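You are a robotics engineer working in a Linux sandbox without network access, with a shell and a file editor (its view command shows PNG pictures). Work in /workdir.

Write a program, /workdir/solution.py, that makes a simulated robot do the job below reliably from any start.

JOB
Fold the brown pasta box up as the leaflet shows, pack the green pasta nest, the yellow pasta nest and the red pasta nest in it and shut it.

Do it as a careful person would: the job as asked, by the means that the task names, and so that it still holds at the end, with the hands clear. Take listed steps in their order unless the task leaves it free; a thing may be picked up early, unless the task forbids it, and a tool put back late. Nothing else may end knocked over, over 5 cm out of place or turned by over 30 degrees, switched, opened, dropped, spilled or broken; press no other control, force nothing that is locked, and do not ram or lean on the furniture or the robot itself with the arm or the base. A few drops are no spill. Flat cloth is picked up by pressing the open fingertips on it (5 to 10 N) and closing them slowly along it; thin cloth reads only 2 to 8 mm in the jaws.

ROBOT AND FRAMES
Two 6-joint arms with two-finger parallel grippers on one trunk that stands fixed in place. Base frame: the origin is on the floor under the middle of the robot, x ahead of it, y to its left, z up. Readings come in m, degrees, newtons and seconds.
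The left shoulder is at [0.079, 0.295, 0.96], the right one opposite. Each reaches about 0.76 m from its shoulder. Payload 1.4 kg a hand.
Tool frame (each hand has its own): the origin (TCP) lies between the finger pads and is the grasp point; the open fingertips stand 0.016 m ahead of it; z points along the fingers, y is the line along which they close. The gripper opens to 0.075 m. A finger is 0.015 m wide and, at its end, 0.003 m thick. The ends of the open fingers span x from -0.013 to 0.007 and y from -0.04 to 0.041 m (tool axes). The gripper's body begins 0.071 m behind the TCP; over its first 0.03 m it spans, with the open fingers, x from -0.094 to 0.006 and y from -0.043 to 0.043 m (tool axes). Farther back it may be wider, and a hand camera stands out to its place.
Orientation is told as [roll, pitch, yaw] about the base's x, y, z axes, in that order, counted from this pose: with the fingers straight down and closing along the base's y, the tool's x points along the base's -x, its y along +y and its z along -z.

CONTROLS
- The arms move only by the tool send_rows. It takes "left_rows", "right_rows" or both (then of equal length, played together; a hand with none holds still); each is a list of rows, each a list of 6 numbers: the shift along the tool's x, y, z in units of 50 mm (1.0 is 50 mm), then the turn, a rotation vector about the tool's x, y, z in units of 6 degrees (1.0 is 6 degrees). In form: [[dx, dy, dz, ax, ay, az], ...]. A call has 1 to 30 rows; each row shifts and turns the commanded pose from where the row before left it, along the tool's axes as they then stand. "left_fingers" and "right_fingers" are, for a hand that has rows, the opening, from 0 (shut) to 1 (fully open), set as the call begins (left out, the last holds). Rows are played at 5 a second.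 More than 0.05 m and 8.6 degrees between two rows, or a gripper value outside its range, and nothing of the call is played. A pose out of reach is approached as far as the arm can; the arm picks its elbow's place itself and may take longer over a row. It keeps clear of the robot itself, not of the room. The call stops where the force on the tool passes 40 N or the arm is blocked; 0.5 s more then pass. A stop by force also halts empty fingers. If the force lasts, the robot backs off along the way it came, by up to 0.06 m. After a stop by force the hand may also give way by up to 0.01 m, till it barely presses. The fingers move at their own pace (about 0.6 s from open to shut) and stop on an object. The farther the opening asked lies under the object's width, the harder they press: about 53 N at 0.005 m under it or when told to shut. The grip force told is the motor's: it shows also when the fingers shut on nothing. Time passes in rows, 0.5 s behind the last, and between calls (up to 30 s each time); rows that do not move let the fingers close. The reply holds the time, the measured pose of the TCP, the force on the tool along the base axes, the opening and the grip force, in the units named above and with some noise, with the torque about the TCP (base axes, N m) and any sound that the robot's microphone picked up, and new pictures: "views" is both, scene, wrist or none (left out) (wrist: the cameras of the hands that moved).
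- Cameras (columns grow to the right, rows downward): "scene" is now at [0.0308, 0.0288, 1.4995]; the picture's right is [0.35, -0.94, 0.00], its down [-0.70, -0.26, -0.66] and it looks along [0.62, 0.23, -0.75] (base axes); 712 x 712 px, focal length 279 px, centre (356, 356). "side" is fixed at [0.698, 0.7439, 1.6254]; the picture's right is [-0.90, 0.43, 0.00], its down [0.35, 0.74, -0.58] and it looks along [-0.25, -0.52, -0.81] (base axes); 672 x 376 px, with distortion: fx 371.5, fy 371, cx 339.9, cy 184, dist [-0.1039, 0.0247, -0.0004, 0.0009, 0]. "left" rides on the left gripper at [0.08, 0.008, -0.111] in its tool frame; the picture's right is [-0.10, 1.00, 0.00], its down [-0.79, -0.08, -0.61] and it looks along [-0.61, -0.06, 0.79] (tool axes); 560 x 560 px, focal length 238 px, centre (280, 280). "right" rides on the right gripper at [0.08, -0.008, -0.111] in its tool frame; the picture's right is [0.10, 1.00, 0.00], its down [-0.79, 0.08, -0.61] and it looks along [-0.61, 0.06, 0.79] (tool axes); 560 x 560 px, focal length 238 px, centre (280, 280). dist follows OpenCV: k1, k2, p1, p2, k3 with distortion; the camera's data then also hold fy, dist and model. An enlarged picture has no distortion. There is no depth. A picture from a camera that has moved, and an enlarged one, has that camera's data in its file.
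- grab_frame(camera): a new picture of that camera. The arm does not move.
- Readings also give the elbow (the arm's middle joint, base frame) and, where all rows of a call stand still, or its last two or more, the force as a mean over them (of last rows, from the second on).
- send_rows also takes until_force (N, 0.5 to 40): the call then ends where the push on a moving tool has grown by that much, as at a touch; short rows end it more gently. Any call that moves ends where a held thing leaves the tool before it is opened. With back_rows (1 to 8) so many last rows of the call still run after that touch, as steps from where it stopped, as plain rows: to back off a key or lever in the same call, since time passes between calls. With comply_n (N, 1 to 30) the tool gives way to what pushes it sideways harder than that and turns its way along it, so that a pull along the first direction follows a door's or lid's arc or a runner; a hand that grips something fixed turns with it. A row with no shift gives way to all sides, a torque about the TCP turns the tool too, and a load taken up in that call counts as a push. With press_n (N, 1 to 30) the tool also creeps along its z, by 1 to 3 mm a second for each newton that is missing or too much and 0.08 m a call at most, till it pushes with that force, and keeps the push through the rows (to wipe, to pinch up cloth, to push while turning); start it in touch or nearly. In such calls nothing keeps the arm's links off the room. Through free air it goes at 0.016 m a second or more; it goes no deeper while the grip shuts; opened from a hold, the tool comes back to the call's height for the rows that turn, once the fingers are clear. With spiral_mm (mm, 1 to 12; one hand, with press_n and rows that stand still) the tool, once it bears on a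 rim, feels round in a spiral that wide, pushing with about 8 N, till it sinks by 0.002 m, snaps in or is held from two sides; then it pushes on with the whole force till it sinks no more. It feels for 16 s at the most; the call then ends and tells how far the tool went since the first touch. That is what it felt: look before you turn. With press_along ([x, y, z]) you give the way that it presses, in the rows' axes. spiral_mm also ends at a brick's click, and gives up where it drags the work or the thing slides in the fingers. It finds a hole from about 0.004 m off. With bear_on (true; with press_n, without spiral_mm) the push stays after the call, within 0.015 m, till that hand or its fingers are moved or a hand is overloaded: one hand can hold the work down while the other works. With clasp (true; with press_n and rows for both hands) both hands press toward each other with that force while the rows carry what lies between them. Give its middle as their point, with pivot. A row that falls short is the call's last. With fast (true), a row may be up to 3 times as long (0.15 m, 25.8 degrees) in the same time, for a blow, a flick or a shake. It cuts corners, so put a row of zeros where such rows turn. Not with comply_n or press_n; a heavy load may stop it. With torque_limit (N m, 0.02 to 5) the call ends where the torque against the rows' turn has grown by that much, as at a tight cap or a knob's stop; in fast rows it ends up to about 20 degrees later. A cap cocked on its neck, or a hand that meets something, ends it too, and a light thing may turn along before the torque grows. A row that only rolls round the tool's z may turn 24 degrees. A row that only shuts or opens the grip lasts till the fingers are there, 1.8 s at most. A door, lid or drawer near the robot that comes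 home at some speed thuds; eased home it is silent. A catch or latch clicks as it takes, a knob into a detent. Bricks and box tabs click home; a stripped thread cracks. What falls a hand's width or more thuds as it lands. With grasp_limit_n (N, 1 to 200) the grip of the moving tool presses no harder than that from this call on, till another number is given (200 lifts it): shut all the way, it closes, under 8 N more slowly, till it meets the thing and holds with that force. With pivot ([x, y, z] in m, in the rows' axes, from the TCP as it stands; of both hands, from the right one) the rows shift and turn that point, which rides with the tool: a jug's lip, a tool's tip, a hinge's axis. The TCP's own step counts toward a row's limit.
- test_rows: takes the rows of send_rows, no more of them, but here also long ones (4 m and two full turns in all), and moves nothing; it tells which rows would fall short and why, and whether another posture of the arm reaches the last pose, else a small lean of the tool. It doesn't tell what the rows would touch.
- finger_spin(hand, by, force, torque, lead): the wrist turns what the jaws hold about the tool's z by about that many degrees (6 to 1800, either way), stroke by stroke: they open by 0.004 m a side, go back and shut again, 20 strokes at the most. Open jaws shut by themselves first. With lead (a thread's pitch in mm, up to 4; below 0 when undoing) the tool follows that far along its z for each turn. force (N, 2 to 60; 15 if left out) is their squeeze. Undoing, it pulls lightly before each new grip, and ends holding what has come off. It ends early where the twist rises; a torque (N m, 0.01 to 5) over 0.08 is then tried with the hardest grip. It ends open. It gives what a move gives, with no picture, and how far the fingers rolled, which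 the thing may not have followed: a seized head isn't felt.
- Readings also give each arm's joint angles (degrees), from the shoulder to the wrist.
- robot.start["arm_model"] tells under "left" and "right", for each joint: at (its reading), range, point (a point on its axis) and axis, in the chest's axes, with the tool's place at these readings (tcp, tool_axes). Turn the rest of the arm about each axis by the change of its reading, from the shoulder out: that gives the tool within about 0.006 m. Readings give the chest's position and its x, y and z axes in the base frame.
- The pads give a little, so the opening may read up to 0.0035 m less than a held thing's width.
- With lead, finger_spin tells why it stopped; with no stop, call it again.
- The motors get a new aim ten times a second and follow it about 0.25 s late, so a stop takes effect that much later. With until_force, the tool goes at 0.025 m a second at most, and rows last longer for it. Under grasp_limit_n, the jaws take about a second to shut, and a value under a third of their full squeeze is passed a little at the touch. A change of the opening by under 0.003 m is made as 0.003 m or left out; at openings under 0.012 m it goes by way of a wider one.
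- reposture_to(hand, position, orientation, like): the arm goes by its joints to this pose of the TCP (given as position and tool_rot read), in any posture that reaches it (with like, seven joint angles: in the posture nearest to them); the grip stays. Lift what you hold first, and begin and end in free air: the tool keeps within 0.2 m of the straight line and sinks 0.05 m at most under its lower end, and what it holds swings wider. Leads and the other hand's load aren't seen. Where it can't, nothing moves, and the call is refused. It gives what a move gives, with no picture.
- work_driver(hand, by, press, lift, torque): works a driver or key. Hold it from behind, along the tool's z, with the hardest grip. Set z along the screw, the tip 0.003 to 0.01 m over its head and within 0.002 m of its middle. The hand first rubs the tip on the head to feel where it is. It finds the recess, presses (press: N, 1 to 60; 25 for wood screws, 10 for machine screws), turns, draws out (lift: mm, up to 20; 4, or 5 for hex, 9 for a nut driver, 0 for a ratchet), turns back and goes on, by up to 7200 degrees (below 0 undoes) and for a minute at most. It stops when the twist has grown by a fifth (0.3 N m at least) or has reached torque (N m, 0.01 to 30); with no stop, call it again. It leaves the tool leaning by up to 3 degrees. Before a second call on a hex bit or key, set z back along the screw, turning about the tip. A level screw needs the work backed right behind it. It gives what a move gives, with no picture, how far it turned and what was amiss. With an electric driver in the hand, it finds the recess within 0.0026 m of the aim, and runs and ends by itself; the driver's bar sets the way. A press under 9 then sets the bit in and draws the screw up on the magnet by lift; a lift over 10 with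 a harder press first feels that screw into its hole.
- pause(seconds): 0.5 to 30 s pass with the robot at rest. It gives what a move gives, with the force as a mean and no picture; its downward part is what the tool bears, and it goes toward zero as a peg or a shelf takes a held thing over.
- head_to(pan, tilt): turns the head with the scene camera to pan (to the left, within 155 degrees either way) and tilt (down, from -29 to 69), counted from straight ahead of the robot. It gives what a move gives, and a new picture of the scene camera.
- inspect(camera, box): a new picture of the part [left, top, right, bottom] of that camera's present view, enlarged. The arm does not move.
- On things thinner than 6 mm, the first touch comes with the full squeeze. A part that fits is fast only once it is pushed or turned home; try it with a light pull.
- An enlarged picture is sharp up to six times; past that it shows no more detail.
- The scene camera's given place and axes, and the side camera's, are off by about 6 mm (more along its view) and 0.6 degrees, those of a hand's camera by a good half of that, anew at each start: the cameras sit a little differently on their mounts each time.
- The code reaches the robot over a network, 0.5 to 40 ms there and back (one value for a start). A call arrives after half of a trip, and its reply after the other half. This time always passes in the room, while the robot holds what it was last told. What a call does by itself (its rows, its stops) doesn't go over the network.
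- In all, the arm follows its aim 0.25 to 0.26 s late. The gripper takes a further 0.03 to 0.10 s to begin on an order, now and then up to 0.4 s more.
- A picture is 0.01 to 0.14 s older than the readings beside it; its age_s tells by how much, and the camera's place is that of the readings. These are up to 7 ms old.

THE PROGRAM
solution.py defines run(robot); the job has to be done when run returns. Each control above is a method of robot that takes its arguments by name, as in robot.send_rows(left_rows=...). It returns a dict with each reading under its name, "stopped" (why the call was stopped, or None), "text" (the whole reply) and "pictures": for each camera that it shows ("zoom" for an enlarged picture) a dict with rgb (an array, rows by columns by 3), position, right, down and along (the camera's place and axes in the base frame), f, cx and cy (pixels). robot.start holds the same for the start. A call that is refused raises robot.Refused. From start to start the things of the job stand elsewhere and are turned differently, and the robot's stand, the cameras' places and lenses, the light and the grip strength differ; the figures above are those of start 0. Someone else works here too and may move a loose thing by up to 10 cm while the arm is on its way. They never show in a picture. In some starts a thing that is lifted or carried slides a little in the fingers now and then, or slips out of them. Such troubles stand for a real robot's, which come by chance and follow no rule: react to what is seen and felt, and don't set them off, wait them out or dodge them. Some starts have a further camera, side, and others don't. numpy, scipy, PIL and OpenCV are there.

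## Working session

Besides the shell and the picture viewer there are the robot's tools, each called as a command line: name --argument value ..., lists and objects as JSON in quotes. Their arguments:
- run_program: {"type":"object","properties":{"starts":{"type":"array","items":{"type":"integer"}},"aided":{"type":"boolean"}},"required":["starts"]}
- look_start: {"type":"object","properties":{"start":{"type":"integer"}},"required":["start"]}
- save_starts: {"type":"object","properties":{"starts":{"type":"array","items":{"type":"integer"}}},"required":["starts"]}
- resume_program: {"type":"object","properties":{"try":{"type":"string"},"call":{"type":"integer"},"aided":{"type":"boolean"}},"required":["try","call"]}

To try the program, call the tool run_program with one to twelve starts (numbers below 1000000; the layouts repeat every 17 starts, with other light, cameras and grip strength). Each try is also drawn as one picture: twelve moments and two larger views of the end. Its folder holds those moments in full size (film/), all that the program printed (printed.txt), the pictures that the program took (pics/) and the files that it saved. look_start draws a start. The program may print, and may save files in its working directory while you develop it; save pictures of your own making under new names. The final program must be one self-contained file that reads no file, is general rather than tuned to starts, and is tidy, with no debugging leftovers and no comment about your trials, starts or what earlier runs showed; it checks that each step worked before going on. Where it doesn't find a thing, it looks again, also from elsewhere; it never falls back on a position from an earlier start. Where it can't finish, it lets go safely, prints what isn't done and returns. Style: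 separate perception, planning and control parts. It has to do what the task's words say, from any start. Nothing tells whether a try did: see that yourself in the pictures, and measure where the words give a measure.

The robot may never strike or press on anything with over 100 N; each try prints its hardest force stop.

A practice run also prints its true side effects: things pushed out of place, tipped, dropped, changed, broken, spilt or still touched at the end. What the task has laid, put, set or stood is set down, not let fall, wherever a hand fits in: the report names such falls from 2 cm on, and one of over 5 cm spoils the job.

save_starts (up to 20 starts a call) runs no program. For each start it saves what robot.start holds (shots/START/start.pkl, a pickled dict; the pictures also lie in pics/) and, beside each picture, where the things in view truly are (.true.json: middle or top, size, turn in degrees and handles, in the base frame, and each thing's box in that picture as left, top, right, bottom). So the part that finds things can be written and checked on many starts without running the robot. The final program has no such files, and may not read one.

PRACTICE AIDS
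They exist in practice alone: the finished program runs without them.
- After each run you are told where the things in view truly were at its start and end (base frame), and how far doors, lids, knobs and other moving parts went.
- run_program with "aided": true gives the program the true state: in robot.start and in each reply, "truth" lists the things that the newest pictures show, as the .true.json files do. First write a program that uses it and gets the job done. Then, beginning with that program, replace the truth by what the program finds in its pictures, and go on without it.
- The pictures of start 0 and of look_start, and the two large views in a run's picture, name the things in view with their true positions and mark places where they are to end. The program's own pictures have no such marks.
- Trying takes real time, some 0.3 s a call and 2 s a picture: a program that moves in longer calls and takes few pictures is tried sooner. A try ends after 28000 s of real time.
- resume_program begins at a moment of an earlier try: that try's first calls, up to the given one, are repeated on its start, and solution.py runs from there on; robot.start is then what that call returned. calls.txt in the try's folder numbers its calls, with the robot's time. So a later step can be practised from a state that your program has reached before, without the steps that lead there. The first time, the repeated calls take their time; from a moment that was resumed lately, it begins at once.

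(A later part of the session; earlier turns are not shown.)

```bash
cd /workdir && cat src/f_steps.py src/i_job.py
```

```text
# ======================================================================================
# Planning: the steps of the leaflet
# ======================================================================================
# Each function gives the ways to hold the box, then the ways to make each stroke that is still needed.
# A flat panel is first nudged up by friction on its edge. Then its crease is broken, and at last set by folding it
# far past its place, for it keeps only a little over half of its fold.

SIDES = ['left side', 'right side']
FRONT = ['front wall', 'wall top', 'inner wall']
LID = ['back wall', 'lid', 'flap']
LOCKED = dict.fromkeys(FRONT + SIDES + ['left front ear', 'right front ear'], 90)
KEPT = 0.58
NUDGE_LEANS = {-14: 0, -10: 0.3, -5: 2.5}
BREAK_LEANS = {0: 0.4, 8: 0.1, 16: 0}
SET_LEANS = {0: 0.1, 8: 0, 16: 0}
NEST_PLACES = [(-46, -18), (46, -18), (0, 37)]


def bent(box, names, rows):
    return [box.folded(dict(zip(names, row))) for row in np.reshape(rows, (len(rows), -1))]


def edge_points(name, spread):
    panel = PANELS[name]
    edge = panel.crease + panel.outward * panel.length
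    return [(*(edge + panel.axis * along)[:2], abs(along) / 120) for along in (-spread, 0, spread)]


def stiff_crease_strokes(box, name, top, depth):
    """The strokes that fold a side or a wing to top."""
    now, lever, points, touched = box.angles[name], PANELS[name].length - 1, edge_points(name, 22), family(name)
    strokes = []
    if now < 6:
        angles = np.array([0, 0, 4, 8, 13, 18, 24, 30])
        lifts = np.r_[-6, (40 + 9 * angles[1:]) / lever]
        strokes.append(pushing(bent(box, [name], angles), name, points, 0, lifts, 17, NUDGE_LEANS, touched).meant('nudge', {name: 11}))
    if now < 33:
        angles = np.r_[max(now, 9), np.linspace(max(now, 9), 76, 7)]
        lifts = np.interp(angles - angles[0], [0, 19, 53, 67], [0, 390, 390, 280]) / lever
        inward = np.r_[0, np.interp(angles[1:], [10, 50, 76], [9.5, 6.5, 4])]
        strokes.append(pushing(bent(box, [name], angles), name, points, 5.5, lifts, inward, BREAK_LEANS, touched).meant('push', {name: 42}))
    angles = np.linspace(max(now, 42) - 7, top, 8)
    lifts = np.interp(angles - angles[0], [15, 55, 105], [0, 130, 200]) / (lever - depth)
    last = pushing(bent(box, [name], angles), name, points, depth, lifts, 0, SET_LEANS, touched)
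    return strokes + [last.meant('set', {name: max(now, KEPT * top - 2)})]


def weak_crease_strokes(box, name, points, top):
    """A nudge for the wall top or the flap, and a push that folds it to top, by the far edge of what hangs on it."""
    touched, now = family(name), max(box.angles[name], 11)
    nudge = pushing(bent(box, [name], [0, 0, 4, 9, 17, 27, 38, 49]), touched[-1], points, 0, [-6, 1, 1.2, 1.6, 2.5, 3.6, 4.5, 4.8],
                    [14, 14, 14, 14, 14, 13, 11, 9], NUDGE_LEANS, touched)
    push = pushing(bent(box, [name], np.r_[now, np.linspace(now, top, 7)]), touched[-1], points, 7, [0, 0, 2, 4, 4.5, 4, 3, 2.5],
                   [0, 4, 4, 3, 2, 0, 0, 0], BREAK_LEANS, touched)
    return nudge.meant('nudge', {name: 18}), push.meant('push', {name: 52})


def laying_hold(box, chain, name, top, spots, force):
    """Ways to lay a chain of panels flat, and hold it there while the named crease is folded to top."""
    boxes = bent(box, chain, np.outer([1, 0.5, 0], [box.angles[each] for each in chain]))
    return pressing(boxes + [boxes[-1].folded({name: top})], chain[-1], spots, -force * Z)


def side_ways(box, name, top):
    way = PANELS[name].outward[0]
    spots = [(-way * x, y, abs(x - 10) / 150) for x in (-10, 20, 50) for y in (-45, 0, 45)]
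    return pressing(bent(box, [name], [0, top]), 'base', spots, -20 * Z), *stiff_crease_strokes(box, name, top, 15)


def ear_ways(box, name, top):
    now, panel = box.angles[name], PANELS[name]
    way, end = np.sign(panel.crease[:2])
    upright, point = box.folded({panel.parent: 88}), (way * 100, end * 115)
    spots = [(x, y, 0) for x in (-45, 0, 45) for y in (-40, 0, 40)] + [(x, -end * y, 0.1) for x in (-45, 0, 45) for y in (110, 160)]
    strokes = []
    if now < 33:
        angles = np.linspace(0, 80, 7)
        forces = np.interp(angles, [0, 25, 60, 80], [0, 3, 3, 1])
        strokes.append(sweeping(bent(upright, [name], angles), name, point, 16, forces, 4).meant('push', {name: 40}))
    angles = np.linspace(max(now, 45) - 5, top, 9)
    forces = np.interp(angles - angles[0], [0, 35, 115], [0, 1, 2.5])
    strokes.append(sweeping(bent(upright, [name], angles), name, point, 19, forces, 10).meant('set', {name: KEPT * top}))
    return pressing(bent(box, [name], [0, top]), 'base', spots, -12 * Z), *strokes


def top_ways(box):
    """The crease under the wall top is broken while the front wall is held flat, for the ears would give way to its stiffness."""
    flat = box.folded({'front wall': 0, 'wall top': box.angles['wall top'] + box.angles['inner wall'], 'inner wall': 0})
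    nudge, push = weak_crease_strokes(flat, 'wall top', [(x, -181, 0.1) for x in (-48, 48)] + edge_points('inner wall', 18), 110)
    spots = [(x, y, (y + 96) / 60) for x in (-70, -14, 0, 14, 70) for y in (-87, -96)]
    return laying_hold(box, FRONT[:1], 'wall top', 110, spots, 19), *[nudge] * (flat.angles['wall top'] < 9), push


def front_ways(box):
    """The front wall is raised by the inner wall, which is held by its faces."""
    wall, top, inner = (box.angles[name] for name in FRONT)
    walls, slopes = np.linspace(wall, 88, 8), np.linspace(np.clip(wall + top + inner, 68, 100), 124, 8)
    boxes = bent(box, FRONT[:2], np.c_[walls, slopes - walls - inner])
    forces = np.array([shape.panel('front wall')[:3, 2] for shape in boxes]) * np.c_[[0, 3, 4.5, 4.5, 4.5, 4, 3, 2]]
    spots = [(x, y, abs(x) / 150 + max(y - 50, 0) / 150) for x in (-60, -30, 0, 30, 60) for y in (30, 50, 68)]
    hoist = pinching(boxes, 'inner wall', CARD, forces).meant('hoist', {'front wall': 46})
    return pressing(bent(box, FRONT[:1], [0, 90]), 'base', spots, -16 * Z), hoist


def prop_ways(box, name):
    """A side that has sagged as its ears were folded is stood upright again."""
    return None, lugging([box], name, CARD)


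def roll_ways(box):
    """The inner wall is rolled over the ears, unless it hangs down inside already, and is squeezed home."""
    now, over = np.array([box.angles[name] for name in FRONT]), (87, 82 - box.angles['inner wall'], box.angles['inner wall'])
    shapes = np.vstack([np.linspace(now, over, 4), [(88, 80, inner) for inner in (14, 24, 34, 45, 56)]])
    forces = np.r_[[4 * (now.sum() > 130)] * 4, 3, 5, 6, 6, 5]
    manner, first = ('squeeze', -1) if now.sum() > 235 else ('roll', 0)
    roll = rolling(bent(box, FRONT, shapes[first:]), 'inner wall', -167, -np.outer(forces[first:], Z), 62)
    spots = [(x, y, abs(x) / 150) for x in (-30, 0, 30) for y in (50, 100, 140)]
    return pressing(bent(box, FRONT, [(50, 0, 0), (90, 90, 0)]), 'base', spots, -14 * Z), roll.meant(manner, LOCKED)


def click_ways(box):
    press = pressing([box], 'base', [(x, -73, abs(x) / 100) for x in (-35, 0, 35)], -23 * Z)
    press.tools[..., 2, 3] += WALL + 2
    press.touched, press.dislike = FRONT, 3 * press.dislike + np.abs(press.tools[:, 0, :3, 1] @ box.frame[:3, 1])
    return None, press.meant('click', LOCKED)


def wing_ways(box, name, top):
    way = PANELS[name].outward[0]
    spots = [(-way * x, y, abs(x - 10) / 150) for x in (-10, 20, 50) for y in (160, 195, 230)]
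    return laying_hold(box, LID[:2], name, top, spots, 20), *stiff_crease_strokes(box.folded({'back wall': 0, 'lid': 0}), name, top, 10)


def flap_ways(box, top):
    """The flap is nudged if it is flat, and else folded to top."""
    nudge, push = weak_crease_strokes(box.folded({'back wall': 0, 'lid': 0}), 'flap', edge_points('flap', 35), top)
    spots = [(x, y, abs(x) / 150 + (205 - y) / 200) for x in (-35, 0, 35) for y in (160, 180, 205)]
    return laying_hold(box, LID[:2], 'flap', 100, spots, 18), nudge if box.angles['flap'] < 11 else push


def base_hold(box):
    spots = [(x, y, abs(x) / 150) for x in (-60, -30, 0, 30, 60) for y in (-40, -25)]
    return pressing([box, box.folded({'back wall': 88, 'lid': 27})], 'base', spots, -16 * Z)


def back_ways(box, manner):
    """The back wall is raised, with the lid, by a finger under the flap's edge."""
    wall, lid, flap = (box.angles[name] for name in LID)
    # back wall, lid, how much more the flap bends, and the fingers' lean
    if flap < 35:
        rows = [(5, 3, 2, 33), (11, 8, 4, 37), (19, 15, 6, 40), (28, 24, 8, 41), (38, 32, 8, 41), (50, 32, 8, 40), (62, 30, 8, 38),
                (75, 28, 8, 35), (88, 26, 8, 32)]
    else:
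        rows = [(12, 4, 5, 36), (24, 6, 5, 41), (36, 8, 5, 41), (48, 10, 5, 41), (59, 12, 5, 40), (70, 14, 5, 38), (80, 17, 5, 35),
                (90, 22, 5, 32)]
    rows = np.array([(wall, lid, 0, 30)] + [row for row in rows if row[0] + row[1] > wall + lid + 5]) + [0, 0, flap, 0]
    boxes, path, forces = bent(box, LID, rows[:, :3]), [], []
    for shape, lean in zip(boxes, rows[:, 3]):
        frame, fingers = inverse(box.frame) @ shape.panel('flap'), np.array([0, -sind(lean), -cosd(lean)])
        path.append((place(frame, (0, 308.5, 0)) + 9 * (fingers if fingers @ frame[:3, 2] < 0 else -frame[:3, 1]))[1:])
        forces.append(0.6 * unit([-path[-1][1], path[-1][0] - 76.5]))
    lift = tracing(boxes, path, rows[:, 3], forces, -1, family('back wall'), (-30, 0, 30))
    return base_hold(box), lift.meant(manner, zip(LID, (40, 6)))


def lay_ways(box):
    spots = [(x, y, abs(x) / 100 + (y - 170) / 200) for x in (-30, 0, 30) for y in (170, 190, 220)]
    shapes = np.outer(np.linspace(1, 0, 5), [box.angles[name] for name in LID[:2]])
    return base_hold(box), pressing(bent(box, LID[:2], shapes), 'lid', spots, -4 * Z).meant('lay', zip(LID, (3, 3)))


def packing_ways(box, foot):
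    """The free place that is farthest from the robot is filled first, so that the hand need not reach over a nest."""
    free = [place(box.frame, (*spot, CARD)) for spot in NEST_PLACES
            if all(np.linalg.norm(np.subtract(spot, taken)) > 2 * NEST_RADIUS + 3 for taken in box.nests.values())]
    if not free:
        raise Trouble('no place is left in the box')
    ends = [(*end, 1.2 * rank) for rank, end in enumerate(sorted(free, key=lambda end: -np.hypot(*end[:2])))]
    return None, carrying(box, foot, ends, box.frame[2, 3] + WALL + 16, (0, 12, 20, 27, 34, 40, 46)).meant('carry')


def fetching_ways(box, foot, ends, short):
    return None, carrying(box, foot, ends, foot[2] + 14, (27, 34, 40, 46, 50, 53, 56, 58), short).meant('carry')


def shutting_ways(box):
    """One open hand lays the lid over. The other backs the front wall, and then tucks the flap in behind it."""
    wall, lid, flap = (box.angles[name] for name in LID)
    # back wall, lid, how far up the lid the leading fingertip lies, its force and the fingers' lean
    rows = np.array([(wall - 4, lid - 3, 100, 0, 50), (56, 8, 90, 1, 46), (70, 10, 80, 1.5, 42), (82, 13, 72, 2, 40), (90, 20, 68, 3, 38),
                     (90, 34, 66, 4, 37), (90, 48, 65, 5, 36), (90, 64, 63, 4.5, 35), (90, 69, 62, 6, 35), (90, 74, 61, 11, 35),
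                     (90, 80, 60, 16, 34), (90, 86, 60, 16, 31), (90, 90, 60, 12, 28)])
    rows[1:, :2] = np.maximum(rows[1:, :2], rows[0, :2])
    boxes = [shape.folded({'flap': max(flap, 100 * (shape.angles['lid'] > 65))}) for shape in bent(box, LID[:2], rows[:, :2])]
    frames = inverse(box.frame) @ np.array([shape.panel('lid') for shape in boxes])
    path = place(frames, PANELS['lid'].crease * Y) + frames[:, :3, 1] * rows[:, 2:3]
    push = tracing(boxes, path[:, 1:], rows[:, 4], frames[:, 1:3, 2] * rows[:, 3:4], -1, family('back wall'), spins=(-90, 90))
    leading = np.sign(push.tools[:, 0, :3, 1] @ -box.frame[:3, 1])[:, None] * FULL_GAP / 2 * Y
    push.tools, push.spots, push.gap = push.tools @ pose(-leading)[:, None], push.spots + leading, FULL_GAP
    back = tracing(bent(box, LID[:2], [(90, 30), (90, 50), (90, 64)]), [(-79, 35)] * 3, [0] * 3, [(1.5, 0)] * 3, 1, FRONT,
                   extras={8: 0.2, 16: 0.1, 24: 0, 32: 0, 40: 0.1}, spins=range(-135, 136, 45))
    rows = np.array([(62, flap - 2, 0), (62, max(flap, 66), 1), (62, max(flap, 80), 2), (62, 95, 3.5), (63, 108, 4.5), (67, 108, 4.5),
                     (69, 107, 4.5), (69, 107, 4.5)])
    boxes = bent(box.folded({'back wall': 90}), LID[1:], rows[:, :2])
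    path = [place(inverse(box.frame) @ shape.panel('flap'), (0, 308.5, 0))[1:] - [0, 7] for shape in boxes]
    tuck = tracing(boxes, path, [0] * 8, rows[:, 2:] * [1, 0], 1, FRONT + LID, extras={0: 0, 5: 0.05, 10: 0.4},
                   spins=(-100, -90, -80, 80, 90, 100))
    return push.meant('shut', zip(LID, (90, 90, 90))), back, tuck


def handles(box):
    """The standing walls by which the box can be held, and how thick they are."""
    return {name: CARD for name in SIDES if box.angles[name] > 60} | ({'front wall': 9.2} if box.angles['inner wall'] > 75 else {})


def moving_ways(boxes):
    """Ways to bring the box along a path: by a standing wall, or else with a finger on the blank."""
    spots = [(x, y, np.hypot(x, y - 50) / 100) for x in (-30, 0, 30) for y in (20, 50, 80)]
    force = -6 * Z + 3.5 * unit(boxes[-1].frame[:3, 3] - boxes[0].frame[:3, 3])
    return [lugging(boxes, *wall) for wall in handles(boxes[0]).items()] or [pressing(boxes, 'base', spots, force).meant('slide')]


# ======================================================================================
# The job
# ======================================================================================

EARS = {'left front ear': (136, 68), 'right front ear': (136, 68), 'left back ear': (160, 88), 'right back ear': (160, 88)}
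WINGS = ['left wing', 'right wing']


class Job:
    """Goes through the leaflet, and looks at the result of each step before the next."""

    def __init__(self, robot):
        self.hands = Hands(robot)
        self.eyes = Eyes(self.hands)
        self.table, self.quality, self.loose = None, 0.0, {}

    @property
    def box(self):
        return self.hands.box

    @property
    def locked(self):
        return self.hands.clicks >= 2

    def angle(self, name):
        return self.box.angles[name]

    def steps(self):
        step = functools.partial
        return [('finding the blank', self.prepare),
                *((f'the {name}', step(self.fold, name, side_ways, 140, 72, 140)) for name in SIDES),
                *((f'the {name}', step(self.fold, name, ear_ways, *EARS[name], 172)) for name in EARS),
                ('the front wall', self.front_wall),
                ('the back wall', self.crease_back_wall),
                *((f'the {name}', step(self.fold, name, wing_ways, 157, 87, 170)) for name in WINGS),
                ('the flap', self.flap),
                ('raising the lid', self.raise_lid),
                *((f'packing the {colour} nest', step(self.pack, colour)) for colour in NEST_HUES),
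                ('shutting the lid', self.shut)]

    # Looking

    def prepare(self):
        """Finds the blank, the table and the nests, and how far the arms truly stand from their readings."""
        hands, eyes = self.hands, self.eyes
        hands.go({hand: Arm.REST for hand in HANDS}, FAST)
        for _ in range(3):
            head, hands.box = eyes.find_blank()
            self.chart_table()
            sightings = []
            for hand in HANDS:
                for q in hands.planner.lookouts(hand, self.box, 8, hands.outline(other(hand))):
                    hands.travel(hand, q, FULL_GAP)
                    sightings.append(Sighting(eyes.from_hand(hand), hands.arms[hand], hands.read(hand), hands.aims[hand]))
                hands.park(Arm.REST)
            if agreement(eyes.zoom(self.box.rim(), 45), Box(head.view.frame @ head.relative))[0] > 0.6 * head.quality:
                hands.box, eyes.error = survey(hands.arms, head, sightings, self.box)
                self.quality = head.quality
                self.chart_table()
                self.look_for_nests()
                return
        raise Trouble('the blank does not lie still')

    def chart_table(self):
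        self.table = Table(self.eyes.whole(), self.box)
        self.hands.planner = Planner(self.hands.arms, self.table)

    def look(self, worked=()):
        self.hands.park()
        known = LOCKED if self.locked else {}
        worked = [names for names in worked if names[0] not in known]
        found, self.quality = self.eyes.find_box(self.box.folded(known), worked, self.quality)
        self.hands.box = found.folded(known)

    def look_for_nests(self):
        hints = [(place(block.frame, (*block.outline.mean(0), 0)), np.ptp(block.outline, axis=0).max() / 2 + 50) for block in self.table.low[:1]]
        hints += [(self.box.frame[:3, 3], 130)] * (self.angle('inner wall') > 45)
        found = self.eyes.find_nests(self.table, self.box, hints)
        packed = {colour: place(inverse(self.box.frame), foot)[:2] for colour, foot in found.items() if in_box(self.box, foot)}
        self.hands.box = self.box.holding(packed)
        self.loose = {colour: foot for colour, foot in found.items() if colour not in packed}
        self.mind_nests()

    def mind_nests(self, but=None):
        self.hands.planner.nests = [nest_block(foot) for colour, foot in self.loose.items() if colour != but]

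    def check_box(self):
        if agreement(self.eyes.zoom(self.box.rim(), 24), self.box)[0] < 0.5 * self.quality:
            raise Mishap('the box is not where it was')

    def check_nest(self, colour, hand):
        """How far the nest stands from where it was seen before. From aside, its rings show below its top."""
        rings = self.loose[colour] + 0.7 * NEST_HEIGHT * Z
        seen = find_nests(self.eyes.from_hand(hand), rings, 70).get(colour)
        if seen is None or np.linalg.norm(seen - rings) > 15 + 5 * self.hands.planner.failures:
            raise Mishap(f'the {colour} nest is not where it was')
        return seen - rings

    # Working

    def attempt(self, plan, worked=(), check=None):
        """Makes the strokes of a plan as far as they go, and looks at what has come of them."""
        hands, before = self.hands, self.box
        try:
            hands.perform(plan, check or self.check_box)
            hands.park()
            went_well = True
        except Mishap:
            hands.withdraw()
            went_well = False
        self.look(worked)
        changed = np.abs(self.box.rim() - before.rim()).max() > 8 or went_well and not worked
        hands.planner.failures = 0 if changed else hands.planner.failures + 1

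    def arrange(self, ways):
        """A plan for the ways, after the box has been moved to where the arms can carry one out."""
        good = 1.6
        for _ in range(9):
            plan, move = self.hands.planner.placing(self.box, ways, good)
            if plan is None:
                break
            if move is None:
                return plan
            self.attempt([move])
            good = max(good, cost_of(plan))
        raise Trouble('the arms cannot get at it')

    def work(self, ways, worked, **values):
        self.attempt(self.arrange(functools.partial(ways, **values)), worked)

    def until(self, done, ways, worked, **values):
        for _ in range(6):
            if not done():
                self.work(ways, worked, **values)
        if not done():
            raise Trouble('it does not stay folded')

    def fold(self, name, ways, top, least, limit):
        """Folds a panel to top, and farther up to the limit, till it keeps the least angle."""
        parent = PANELS[name].parent
        worked = [(parent, name)] if parent in SIDES else [tuple(LID[:2]), (name,)] if parent == 'lid' else [(name,)]
        for _ in range(5):
            if self.angle(name) >= least:
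                return
            self.work(ways, worked, name=name, top=top)
            if self.angle(name) > 60:
                top = min(top + max(least + 3 - self.angle(name), 0) / KEPT, limit)
        if self.angle(name) < least - 4:
            raise Trouble('it does not stay folded')

    def front_wall(self):
        """Folds the front wall up, its top over and the inner wall down, till both of its tabs have clicked into their slots."""
        worked = [tuple(FRONT[::2])] + [(name,) for name in SIDES]
        self.until(lambda: self.angle('wall top') + self.angle('inner wall') > 38, top_ways, [tuple(FRONT[:2])])
        for _ in range(5):
            self.until(lambda: self.angle('front wall') > 30, front_ways, [tuple(FRONT[:2])])
            for name in SIDES:
                if self.angle(name) < 76:
                    self.work(prop_ways, [], name=name)
            self.work(roll_ways, worked)
            if not self.locked and sum(map(self.angle, FRONT)) > 235:
                self.work(click_ways, worked)
            if self.locked:
                return
        raise Trouble('the tabs do not click home')

    def crease_back_wall(self):
        """Folds the back wall up and lays it back, so that the wings and the flap can be folded against the table."""
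        worked = [tuple(LID[:2]), ('flap',)]
        self.until(lambda: self.angle('flap') > 12, flap_ways, [('flap',)], top=112)
        self.until(lambda: self.angle('back wall') > 25, back_ways, worked, manner='push')
        self.until(lambda: self.angle('back wall') < 15, lay_ways, worked)

    def flap(self):
        self.until(lambda: self.angle('flap') > 44, flap_ways, [tuple(LID[:2]), ('flap',)], top=112)

    def raise_lid(self):
        self.until(lambda: self.angle('back wall') > 34, back_ways, [tuple(LID[:2])], manner='set')

    def pack(self, colour):
        for _ in range(7):
            if colour in self.box.nests:
                return
            if colour in self.loose:
                self.attempt(self.plan_carry(colour), check=functools.partial(self.check_nest, colour))
            self.look_for_nests()
        raise Trouble('the nest is not in the box')

    def plan_carry(self, colour):
        """A plan that packs the nest, or first brings it nearer."""
        self.mind_nests(but=colour)
        planner, foot = self.hands.planner, self.loose[colour]
        packing = functools.partial(packing_ways, foot=foot)
        plan = planner.plan(self.box, packing)
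        if planner.remoteness(foot) < 600 or plan and plan[0].cost < 2.5:
            return self.arrange(packing)
        ends = planner.depots(foot, self.box)
        for short in (0, 5, 9):
            if plan := ends and planner.plan(self.box, functools.partial(fetching_ways, foot=foot, ends=ends, short=short)):
                return plan
        raise Trouble('the nest is out of reach')

    def shut(self):
        self.until(lambda: self.angle('back wall') + self.angle('lid') > 172, shutting_ways, [tuple(LID[:2]), ('flap',)])

    def let_go(self):
        if self.table is not None:
            self.hands.withdraw()
            with contextlib.suppress(Mishap):
                self.hands.park()


def run(robot):
    job = Job(robot)
    steps = job.steps()
    for done, (_, step) in enumerate(steps):
        try:
            step()
        except (Trouble, Mishap, robot.Refused) as trouble:
            job.let_go()
            print(f'Stopped, as {trouble}. Not done:', ', '.join(name for name, _ in steps[done:]))
            return
    print('The nests are packed and the box is shut.')
```

```bash
cd /workdir && cat src/g_rig.py src/h_hands.py
```

```text
# ======================================================================================
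# Control: the motors
# ======================================================================================

FAST, STEADY, SLOW = 35.0, 12.0, 4.0


class Rig:
    """Moves the arms along paths of motor angles and keeps track of what they were told."""

    def __init__(self, robot):
        self.robot, self.reply = robot, robot.start
        self.arms = {hand: Arm(robot.start, hand) for hand in HANDS}
        self.clicks = 0
        self.aims = {hand: self.read(hand) for hand in HANDS}

    def read(self, hand):
        return self.arms[hand].read_joints(self.reply)

    def joints(self, hand):
        return self.arms[hand].true_joints(self.read(hand), self.aims[hand])

    def tool(self, hand):
        return self.arms[hand].tool(self.joints(hand))

    def gap(self, hand):
        return self.reply[hand + '_finger_gap'] * 1000

    def outline(self, hand):
        arm, gap = self.arms[hand], self.gap(hand)
        return np.vstack([arm.outline(self.joints(hand), gap), arm.told_outline(self.aims[hand], gap)])

    def hear(self, reply):
        self.reply = reply
        self.clicks += reply['text'].count('click')

    def wait(self, seconds):
        self.hear(self.robot.pause(seconds=seconds))

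    def push(self, hand, spot):
        return self.arms[hand].push(self.read(hand), self.aims[hand], spot)

    def _rows(self, paths, pace):
        """The hands' aims, in step with each other and about pace mm apart."""
        count = max(len(aims) for aims in paths.values())
        share = np.linspace(0, 1, 4 * count + 21)
        fine, cost = {}, 1e-9
        for hand, aims in paths.items():
            aims = np.vstack([self.aims[hand], aims])
            fine[hand] = resample(share, np.linspace(0, 1, len(aims)), aims)
            tools = self.arms[hand].chain.forward(fine[hand])
            steps = untwist(inverse(tools[:-1]) @ tools[1:])
            cost = np.maximum(cost, np.linalg.norm(steps[:, :3], axis=1) / pace)
            cost = np.maximum(cost, np.degrees(np.linalg.norm(steps[:, 3:], axis=1)) / min(7.5, 0.5 * pace))
        cost = np.r_[0, np.cumsum(cost)]
        marks = np.linspace(0, cost[-1], int(np.ceil(cost[-1])) + 1)[1:]
        return {hand: resample(marks, cost, aims) for hand, aims in fine.items()}

    def play(self, paths, pace=STEADY, gaps=None, rest=0, **options):
        """Sends each hand in paths along its aims. Tells whether they ran to the end."""
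        paths = self._rows({hand: np.atleast_2d(aims) for hand, aims in paths.items()}, pace)
        count = max(len(aims) for aims in paths.values()) + rest
        paths = {hand: aims[np.minimum(np.arange(count), len(aims) - 1)] for hand, aims in paths.items()}
        for first in range(0, count, 30):
            call = dict(options)
            for hand, aims in paths.items():
                tools = self.arms[hand].chain.forward(np.vstack([self.aims[hand], aims[first:first + 30]]))
                steps = untwist(inverse(tools[:-1]) @ tools[1:])
                call[hand + '_rows'] = (steps / np.r_[[50] * 3, [np.radians(6)] * 3]).tolist()
                if gaps and hand in gaps:
                    call[hand + '_fingers'] = float(np.clip(gaps[hand] / FULL_GAP, 0, 1))
            self.hear(self.robot.send_rows(**call))
            if self.reply['stopped'] or 'out of reach' in self.reply['text']:
                for hand in (HANDS if self.reply['stopped'] else paths):
                    self.aims[hand] = self.read(hand)
                return False
            for hand, aims in paths.items():
                self.aims[hand] = aims[first:first + 30][-1]
        return True


# ======================================================================================
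# Control: the strokes
# ======================================================================================

class Hands(Rig):
    """Makes the planned strokes, and the free moves between them, round the box as it is thought to be."""

    def __init__(self, robot):
        super().__init__(robot)
        self.planner = self.box = None
        self.sink = -1.0

    # Free moves

    def go(self, paths, pace=STEADY, gaps=None, **options):
        if not self.play(paths, pace, gaps, **options):
            raise Mishap(self.reply['stopped'] or 'a pose is out of reach')

    def jaws(self, hand, gap, force=200, rest=2):
        self.play({hand: self.aims[hand]}, gaps={hand: gap}, rest=rest, grasp_limit_n=force)

    def shift(self, hand, by, pace=STEADY):
        """Takes the load off the hand and moves it straight on."""
        arm, q = self.arms[hand], self.joints(hand)
        self.go({hand: arm.aim(np.array([q, arm.solve(pose(by) @ arm.tool(q))]))}, pace)

    def way(self, hand, goal, gap, beside):
        way = self.planner.route(hand, self.joints(hand), goal, max(gap, self.gap(hand)), self.box, beside)
        if way is None:
            raise Mishap(f'the {hand} hand finds no way')
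        return way

    def travel(self, hand, goal, gap):
        way = self.way(hand, goal, gap, self.outline(other(hand)))
        self.go({hand: self.arms[hand].aim(way[1:])}, FAST, {hand: gap}, grasp_limit_n=200)

    def approach(self, stroke, by, gap=None):
        self.travel(stroke.hand, stroke.arm.solve(pose(by) @ stroke.tools[0]), gap or stroke.gap)

    def park(self, posture=Arm.WATCH):
        """Takes both arms out of the head's view, at the same time if they keep well apart."""
        away = [hand for hand in HANDS if np.abs(self.joints(hand) - posture).max() > 0.05]
        away.sort(key=lambda hand: -self.tool(hand)[2, 3])
        ways, shares = {}, np.linspace(0, 1, 25)
        for hand in away:
            beside = self.arms[other(hand)].outline(posture, FULL_GAP) if ways else self.outline(other(hand))
            ways[hand] = self.way(hand, posture, 0, beside)
        swept = [self.arms[hand].outline(resample(shares, np.linspace(0, 1, len(way)), way), FULL_GAP) for hand, way in ways.items()]
        together = len(swept) == 2 and min(map(apart, *swept)) > 15
        for hands in [away] if together else [[hand] for hand in away]:
            self.go({hand: self.arms[hand].aim(ways[hand][1:]) for hand in hands}, FAST)

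    def withdraw(self):
        """Lets go of the card and lifts both hands off it, whatever they were at."""
        for hand in HANDS:
            arm, tool = self.arms[hand], self.tool(hand)
            if place(tool, TIP * Z)[2] < self.planner.table.height + 150:
                if 1.5 < self.gap(hand) < 60:
                    self.jaws(hand, self.gap(hand) + 12)
                self.play({hand: arm.aim(np.array([arm.solve(pose(by) @ tool) for by in (4 * Z, 25 * Z - 30 * tool[:3, 2])]))})

    # Strokes of one hand while the other holds the box

    def perform(self, plan, check):
        """Makes the strokes of a plan. The check is called just before the first touch."""
        first, *works = plan
        getattr(self, '_' + first.manner)(first, *works, check=check)

    def _hold(self, hold, *works, check):
        box, self.sink = self.box, -1.0
        self.approach(hold, 10 * Z)
        check()
        self.go({hold.hand: np.vstack([hold.aims(0), hold.aims()[-1]])}, 6)
        for work in works:
            self.box = work.boxes[0]
            getattr(self, '_' + work.manner)(work, hold)
            self.box, box = self.box.folded(work.after), box.folded(work.after)
        self.go({hold.hand: np.vstack([hold.aims(0)[-1], hold.aims(0, 12 * Z)[::-1]])})
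        self.box = box

    def along(self, work, hold, steps, pace, load=1.0, shift=(0, 0, 0)):
        """Plays steps of a stroke, while the holding hand leans against its push."""
        steps = list(steps)
        against = 0.7 * load * work.forces[steps] * [1, 1, 0]
        self.go({work.hand: work.aims(load, shift + self.sink * Z)[steps],
                 hold.hand: hold.arm.aim(hold.joints[[-1] * len(steps)], hold.forces[-1] - against, hold.spot)}, pace)

    def _lift(self, work, hold):
        """Sets the fingertips on the table, against the panel's edge, and lifts that by friction. Tells how far they slid."""
        hand, arm, out, last = work.hand, work.arm, work.entry, len(work.tools) - 1
        lowest = foremost(work.tools[:1, :3, :3], -Z)[0]
        self.approach(work, 12 * out + 12 * Z)
        self.go({hand: arm.aim(arm.solve(pose(11 * out) @ work.tools[0]), -9 * Z, work.spot)}, SLOW)
        self.sink = np.clip(place(self.tool(hand), lowest)[2] - self.box.frame[2, 3], -7, 5)
        self.go({hand: arm.aim(arm.solve(pose(self.sink * Z) @ work.tools[0]), -4 * Z - 8 * out, work.spot)}, SLOW)
        self.along(work, hold, [0], 8)
        start = place(self.tool(hand), work.spot)
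        self.along(work, hold, range(1, last + 1), 6)
        slip = (work.points[-1] - work.points[0] - place(self.tool(hand), work.spot) + start) @ out
        self.along(work, hold, [last], STEADY, 0, 12 * out)
        return slip

    def _nudge(self, work, hold):
        """Each lift that slips off leaves the edge a little higher, and the next one has a better hold."""
        if not any(self._lift(work, hold) < 15 for _ in range(4)):
            raise Mishap('the fingers slip off the edge')

    def _push(self, work, hold, dwell=0):
        count = len(work.tools)
        self.approach(work, 12 * work.entry + (self.sink + 3) * Z)
        self.along(work, hold, [0], 6, 0, 6 * work.entry)
        self.along(work, hold, range(count), 9 if dwell else 7)
        if dwell:
            self.wait(dwell)
        steps = np.arange(count - 2, count // 3 - 1, -1)
        self.along(work, hold, steps, 14, 0, np.linspace(12, 0, count)[:, None] * work.entry)

    def _set(self, work, hold):
        self._push(work, hold, 4)

    def _hoist(self, work, hold):
        hand, count = work.hand, len(work.tools)
        self.approach(work, -32 * work.tools[0, :3, 2])
        self.along(work, hold, [0], STEADY)
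        self.jaws(hand, 0, 20, 5)
        self.along(work, hold, range(1, count), 7)
        self.wait(3)
        self.along(work, hold, range(count - 2, count // 2 - 1, -1), 9, 0)
        self.jaws(hand, work.gap)
        self.shift(hand, -35 * work.tools[count // 2, :3, 2])

    def _lay(self, work, hold):
        self.approach(work, 12 * Z)
        self.go({work.hand: work.aims()})
        self.wait(4)
        self.go({work.hand: work.aims(0, 8 * Z)[:1:-1]})

    def _roll(self, work, hold):
        """Rolls the inner wall over the ears, easing off where it sticks so that they slip back."""
        def gives(step):
            self.along(work, hold, [step], 6)
            return self.push(work.hand, work.spot)[2] > -13

        self.approach(work, 10 * work.entry + 5 * Z)
        self.along(work, hold, range(4), 6)
        for _ in range(10):
            if all(map(gives, range(4, len(work.tools)))):
                return self.clamp(work, hold)
            self.along(work, hold, [3], 6, 0)
        self.along(work, hold, [2, 1, 0], STEADY, 0, 5 * Z)
        raise Mishap('the inner wall sticks')

    def _squeeze(self, work, hold):
        self.approach(work, 45 * Z)
        self.along(work, hold, [0], 8, 0)
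        self.clamp(work, hold)

    def clamp(self, work, hold):
        """Squeezes the inner wall against the front wall. Its tabs drag on the base, and go on a little with each new squeeze."""
        def grip(aim, gap, force):
            for _ in range(4):
                if self.play({hand: aim, hold.hand: hold.aims()[-1]}, SLOW, {hand: gap}, rest=3, grasp_limit_n=force):
                    return self.gap(hand)
                if 'left the tool' not in self.reply['text']:
                    break
            raise Mishap('the fingers are blocked')

        hand, arm, frame, lowest = work.hand, work.arm, self.box.frame, work.spot * [1, 0, 1]
        foot = place(frame, (place(inverse(frame), work.points[-1])[0], -66, CARD))
        low = arm.solve(held_at(foot, work.tools[-1, :3, :3], lowest))
        grip(self.aims[hand], 28, 200)
        grip(arm.aim(low, -5 * Z, lowest), 28, 200)
        sink = place(self.tool(hand), lowest)[2] - foot[2]
        aim = arm.aim(arm.solve(held_at(foot + (sink + 1) * Z - 4 * frame[:3, 1], work.tools[-1, :3, :3], lowest)))
        for _ in range(8):
            thickness = grip(aim, 0, 200)
            grip(aim, 0, 3)
            if thickness < 10.5:
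                break
        self.jaws(hand, 50)
        self.shift(hand, 95 * Z)

    # Strokes of one hand alone

    def _click(self, stroke, check):
        self.approach(stroke, 10 * Z)
        check()
        for load in (0.3, 1, 1.25):
            self.go({stroke.hand: stroke.aims(load)}, SLOW, rest=2)
            if self.clicks >= 2:
                break
        self.shift(stroke.hand, 20 * Z)
        self.box = self.box.folded(stroke.after)

    def _slide(self, stroke, check):
        self.approach(stroke, 10 * Z)
        check()
        self.go({stroke.hand: np.vstack([stroke.aims(0)[0], stroke.aims()])}, 8)
        self.shift(stroke.hand, 14 * Z)
        self.box = stroke.boxes[-1]

    def _lug(self, stroke, check):
        hand = stroke.hand
        self.approach(stroke, -35 * stroke.tools[0, :3, 2])
        check()
        self.go({hand: stroke.aims()[0]})
        self.jaws(hand, 0, 12, 5)
        self.go({hand: stroke.aims()})
        self.box = stroke.boxes[-1].folded(stroke.after)
        self.jaws(hand, stroke.gap)
        self.shift(hand, -40 * stroke.tools[-1, :3, 2])

    def _carry(self, stroke, check):
        """The check tells by how much the nest stands off its place, as the hand's own camera sees it."""
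        hand = stroke.hand
        self.approach(stroke, 40 * Z, FULL_GAP)
        shifts = np.outer(np.arange(len(stroke.tools)) < 2, check(hand))
        aims = stroke.aims(1, shifts)
        self.go({hand: aims[[1, 0]]}, 8)
        self.jaws(hand, 0, 6, 8)
        if not self.holds_nest(hand):
            self.jaws(hand, FULL_GAP)
            raise Mishap('the fingers have missed the nest')
        if self.play({hand: aims[1:-1]}, 16):
            self.set_down(stroke, stroke.tools[-1])
        elif self.holds_nest(hand):
            self.go({hand: aims[1]})
            self.set_down(stroke, pose(shifts[0]) @ stroke.tools[0])

    def holds_nest(self, hand):
        return abs(self.gap(hand) - 2 * NEST_RADIUS) < 12

    def set_down(self, stroke, tool):
        hand, arm = stroke.hand, stroke.arm
        above, low, down = arm.solve(pose(np.outer((45, 8, 0), Z)) @ tool)
        self.play({hand: np.array([arm.aim(low), arm.aim(down, -1.5 * Z, stroke.spot)])}, 6)
        self.jaws(hand, stroke.gap, rest=3)
        self.go({hand: arm.aim(np.array([low, above]))})

    # A stroke of both hands

    def _shut(self, push, back, tuck, check):
        """One hand lays the lid over and holds it just ajar, while the other tucks the flap in. Then it presses the lid home."""
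        self.approach(back, 12 * back.entry)
        check()
        self.go({back.hand: back.aims(0)[0]}, SLOW)
        self.approach(push, 10 * push.entry - 5 * Z)
        self.go({push.hand: push.aims()[:8], back.hand: back.aims()[[0] * 8]}, 10)
        self.box = tuck.boxes[0]
        self.approach(tuck, 12 * tuck.entry)
        for step, pushed in enumerate((7, 7, 7, 7, 7, 8, 9, 10)):
            self.go({tuck.hand: tuck.aims()[step], push.hand: push.aims()[pushed]}, 6)
        self.go({push.hand: push.aims()[11]}, SLOW)
        self.shift(tuck.hand, 30 * tuck.entry + 5 * Z)
        self.go({push.hand: push.aims()[12]}, SLOW)
        self.go({push.hand: push.arm.aim(push.joints[-1], -18 * Z, push.spot)}, SLOW, rest=15)
        self.shift(push.hand, 60 * Z + 30 * push.entry)
        self.box = self.box.folded(push.after)
```

```bash
cd /workdir && awk '/== 7/{f=1} f' runs/064_start14/log.txt | awk '/roll:r0.8/{f=1} f' | head -95 | cut -c1-210
```

```text
  PLAN hold:l0.0 z(-4,-8,-100)x(-10,-3,1) roll:r0.8 z(59,-0,-81)x(-8,0,-6)
    check 0.31/0.33
     . 257 l -3,103,2 F1,1,-10 R19 || 
     roll
     . 259 r -19,-40,61 F1,1,-2 R5 g62 | l -3,103,2 F1,1,-10 R20 || L=80 R=80 lf=117 rf=116 F=92 T=70 I=5
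     . 260 r -19,-38,59 F3,1,-9 R16 g62 | l -3,103,2 F1,1,-10 R21 || L=82 R=82 lf=120 rf=119 F=93 T=68 I=10
     . 261 r -18,-38,59 F7,1,-15 R22 g62 | l -3,103,2 F1,1,-10 R19 || R=83 rf=120 I=12
     . 262 r -19,-38,58 F-1,-0,0 R3 g62 | l -3,103,2 F1,1,-10 R19 || L=83 rf=119 T=72 I=7
     . 263 r -18,-38,59 F4,1,-9 R13 g62 | l -3,103,2 F1,1,-10 R17 || rf=120 I=8
     . 264 r -19,-38,57 F6,1,-14 R21 g62 | l -4,103,2 F1,1,-10 R18 || L=84 R=84 lf=121 T=71 I=12 @378,240,60
     . 265 r -20,-39,59 F-2,0,0 R10 g62 | l -4,103,2 F1,1,-10 R20 || L=83 lf=118 rf=116 F=92 T=74 I=6
     . 266 r -19,-39,57 F2,1,-7 R13 g62 | l -4,103,2 F1,1,-10 R19 || L=84 rf=117 T=73 I=9
     . 267 r -18,-38,57 F4,1,-13 R20 g62 | l -4,103,2 F1,1,-10 R19 || R=85 T=72 I=13
     . 268 r -18,-38,56 F8,1,-18 R28 g62 | l -4,103,2 F1,1,-10 R19 || L=85 I=15
     . 269 r -20,-40,57 F-2,0,1 R4 g62 | l -4,103,2 F1,1,-11 R19 || lf=112 rf=109 F=90 T=76 I=7
     . 270 r -19,-39,53 F-0,0,-4 R8 g62 | l -4,103,2 F1,1,-10 R18 || L=89 R=88 rf=111 F=91 T=81 I=10
     . 271 r -18,-39,50 F2,0,-9 R14 g62 | l -4,103,2 F1,1,-10 R20 || L=90 R=90 T=84 I=11
     . 272 r -18,-38,48 F3,0,-12 R22 g62 | l -4,103,2 F1,1,-10 R19 || L=91 R=91 I=15
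     . 273 r -18,-39,48 F7,-0,-17 R28 g62 | l -4,103,2 F1,1,-10 R18 || L=92 R=92 I=16
     . 274 r -19,-40,56 F-2,-0,2 R1 g62 | l -4,103,2 F1,1,-11 R20 || L=87 R=89 lf=98 rf=90 F=90 T=78 I=8
     . 275 r -19,-39,51 F-1,0,-3 R6 g62 | l -4,103,2 F1,1,-11 R19 || L=89 lf=97 T=85 I=10
     . 276 r -18,-40,44 F-3,0,-4 R5 g62 | l -4,103,2 F1,1,-11 R19 || L=90 R=90 lf=94 T=94 I=13
     . 277 r -18,-40,38 F-2,0,-4 R8 g62 | l -4,103,2 F1,1,-11 R19 || lf=93 F=91 T=98 I=19
     . 278 r -22,-33,26 F-3,-3,-2 R5 g62 | l -4,103,2 F1,1,-11 R20 || lf=92 F=90 I=26
     . 279 r -23,-37,21 F-3,-3,-1 R11 g62 | l -4,103,2 F1,1,-11 R19 || lf=91 I=33
     . 280 r -24,-34,18 F-4,-3,1 R8 g29 | l -3,103,2 F1,1,-11 R19 || lf=90 I=53 @378,239,60
     . 281 r -21,-30,5 F1,0,-7 R10 g27 | l -3,103,2 F1,1,-10 R19 || T=97 I=59
     . 282 r -21,-40,4 F0,0,0 R1 g8 | l -3,103,2 F1,1,-11 R21 || L=88 R=88 T=71 I=109
     . 283 r -21,-40,4 F-1,0,1 R5 g9 | l -3,103,2 F1,1,-11 R20 || T=72 I=108
     . 284 r -21,-38,4 F-2,-0,2 R7 g50 || T=70 I=109
     . 285 r -20,-40,91 F-4,-1,5 R2 g50 || I=108
     . 286 l -3,103,14 F1,0,2 R2 || 
  LOOK #290 t=608 q=0.34 l3/0.28 r16/0.41 @378,240,60 err 0.3,0.8,0.2 [T=17 I=-25] cpu 3: L=89 R=88 lf=90 rf=90 lb=91 rb=95 F=90 T=70 I=108 stale L lf P lw
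  PLAN click:l0.0 z(9,-0,-100)x(0,10,-0)
     click
    check 0.33/0.34
     . 293 l -1,-70,52 F1,0,-5 R7 || 
     . 294 l -1,-68,51 F0,0,-21 R25 || 
     . 295 l -2,-67,50 F0,-0,-26 R29 || I=107
     . 296 l -4,-67,70 F0,-0,0 R5 || I=108 @377,240,60
  LOOK #300 t=622 q=0.32 l5/0.28 r16/0.41 @378,240,60 err -0.1,-0.4,0.1 [T=18 I=-7] cpu 3: L=89 R=88 lf=92 rf=90 lb=91 rb=95 F=90 T=70 I=108 stale L lf P lw
  PLAN hold:r0.5 z(64,-0,-77)x(-8,0,-6) squeeze:l0.0 z(-0,0,-100)x(10,0,0)
    check 0.30/0.32
     . 303 r 1,105,8 F2,-1,-17 R29 || @378,241,60
     squeeze
     . 305 l -4,-44,27 F1,0,-2 R2 g62 | r 1,105,8 F1,-1,-17 R29 || I=107
     . 306 l -3,-44,27 F1,-0,-0 R3 g28 | r 1,105,8 F1,-1,-17 R29 || 
     . 307 l -5,-31,2 F1,1,-4 R7 g28 | r 1,105,8 F1,-1,-16 R28 || 
     . 308 l -5,-40,2 F0,1,0 R3 g8 | r 1,104,8 F1,-1,-16 R27 || lb=90 T=69 I=111 @377,243,60
     . 309 l -4,-40,2 F0,1,1 R1 g9 | r 1,104,8 F1,-1,-16 R27 || T=70 I=110
     . 310 l -5,-36,2 F1,-0,-1 R3 g50 || lf=89 rf=89 F=87 T=68 I=79
     . 311 l -6,-32,96 F-1,-0,1 R2 g50 || L=79 lf=79 rf=79 rb=94 F=52 T=31 I=64 B=1 @378,243,60 tilt1
     . 312 r -6,100,11 F-2,-1,2 R7 || B=2 @378,244,60
  LOOK #325 t=661 q=0.20 l16/0.21 r16/0.18 l15/0.21 r16/0.17 l15/0.20 r16/0.18 @379,246,60 err 1.4,0.4,0.1 [L=8 rf=11 lb=-4 T=58 I=24] cpu 12: L=79 R=78 lf=90 rf=79 lb=90 rb=94 F=91 T=31 I=64 B=2 stale lf F P l
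  PLAN click:l0.0 z(9,-0,-100)x(0,10,-0)
     click
    check 0.05/0.20
  MISHAP the box is not where it was
  withdraw
     . 328 l -3,-61,112 F-1,0,7 R6 || L=78 R=78 lf=78 rf=77 F=48 T=41 @378,240,59
  LOOK #332 t=680 q=0.20 l7/0.21 r18/0.22 @379,243,59 err 2.6,0.3,0.4 [L=7 R=3 rf=15 lb=-5 I=26] cpu 3: L=78 R=78 lf=92 rf=77 lb=90 rb=94 F=94 T=91 I=64 B=2 stale lf F T lw
  PLAN hold:r0.8 z(55,33,-77)x(-7,-4,-6) squeeze:l0.2 z(-16,0,-99)x(10,0,-2)
    check 0.15/0.20
     . 335 r 3,106,8 F1,-2,-16 R25 || @379,242,59 tilt2
     squeeze
     . 337 l -2,-56,28 F1,3,-3 R4 g62 | r 3,106,8 F1,-2,-16 R24 || rf=76 F=31
     . 338 l -0,-73,28 F1,6,-1 R6 g29 | r 3,106,8 F1,-2,-16 R24 || T=44 I=60
     . 339 l 1,-84,4 F1,11,-2 R7 g29 | r 3,107,9 F1,-2,-16 R24 || F=4 T=58 I=61
     . 340 l -0,-97,10 F0,11,6 R6 g2 | r 4,98,10 F-1,-4,-14 R22 || F=10 T=43 I=47 @369,251,58
     . 341 l -0,-96,11 F0,11,5 R9 g3 | r 5,98,11 F-1,-4,-14 R22 || F=11
     . 342 l -2,-69,10 F0,4,2 R5 g51 || F=16 I=52
     . 343 l -7,-69,100 F-0,0,4 R3 g50 || F=20 @369,252,58 tilt1
     . 344 r -4,89,11 F-1,-1,3 R4 || T=42 B=2 @369,251,58
  LOOK #349 t=719 q=0.23 l17/0.15 r24/0.20 @370,252,58 err 1.1,0.3,-0.1 [rf=17 lb=-4 I=-12] cpu 2: L=78 R=78 lf=88 rf=76 lb=90 rb=94 F=20 T=90 I=52 B=2 stale lf F T lw
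  REPAIR rf=76 False
  PLAN hold:l0.6 z(-14,-26,-96)x(-3,9,-2) hoist:r0.7 z(59,-14,-80)x(-8,-1,-6)
    check 0.20/0.23
     . 352 l 57,33,1 F1,1,-13 R19 || 
     hoist
     . 354 r -3,-125,28 F-1,-1,1 R9 g44 | l 57,33,1 F1,1,-13 R17 || 
     . 355 r -3,-127,26 F-1,0,2 R8 g2 || T=31 I=49
     . 356 r -3,-80,60 F0,2,-1 R13 g2 | l 56,34,1 F1,-0,-12 R18 || L=75 R=74 lf=87 rf=87 F=82 T=20 I=24 @368,251,57
     . 358 r -3,-105,49 F-1,2,0 R4 g2 | l 56,34,1 F1,1,-12 R20 || lf=78 rf=76 F=52 T=28 I=36
     . 359 r -1,-102,51 F0,0,-0 R2 g44 || F=40 T=31 I=42
     . 360 r -20,-91,71 F-2,1,5 R8 g44 || 
     . 361 l 57,33,12 F1,1,4 R2 || 
  LOOK #365 t=751 q=0.32 l7/0.20 r18/0.24 @368,252,57 err -0.1,0.6,0.4 [] cpu 2: L=75 R=74 lf=89 rf=76 lb=90 rb=94 F=42 T=31 I=42 B=2 stale lf F P lw
  PLAN lug:l0.0 z(-0,-16,-99)x(-0,10,-2) 368,252 57
     lug
    check 0.30/0.32
     . 368 l 87,-6,-2 F1,0,-1 R3 g44 || 
     . 369 l 91,-4,-1 F1,0,-2 R3 g3 || R=89 rf=85 F=37 @366,246,57
     . 370 l 91,-4,-1 F1,0,-2 R4 g3 || 
     . 371 l 93,-4,-3 F0,0,1 R2 g44 || R=78 rf=76
     . 372 l 89,2,37 F0,0,-1 R2 g44 || 
```

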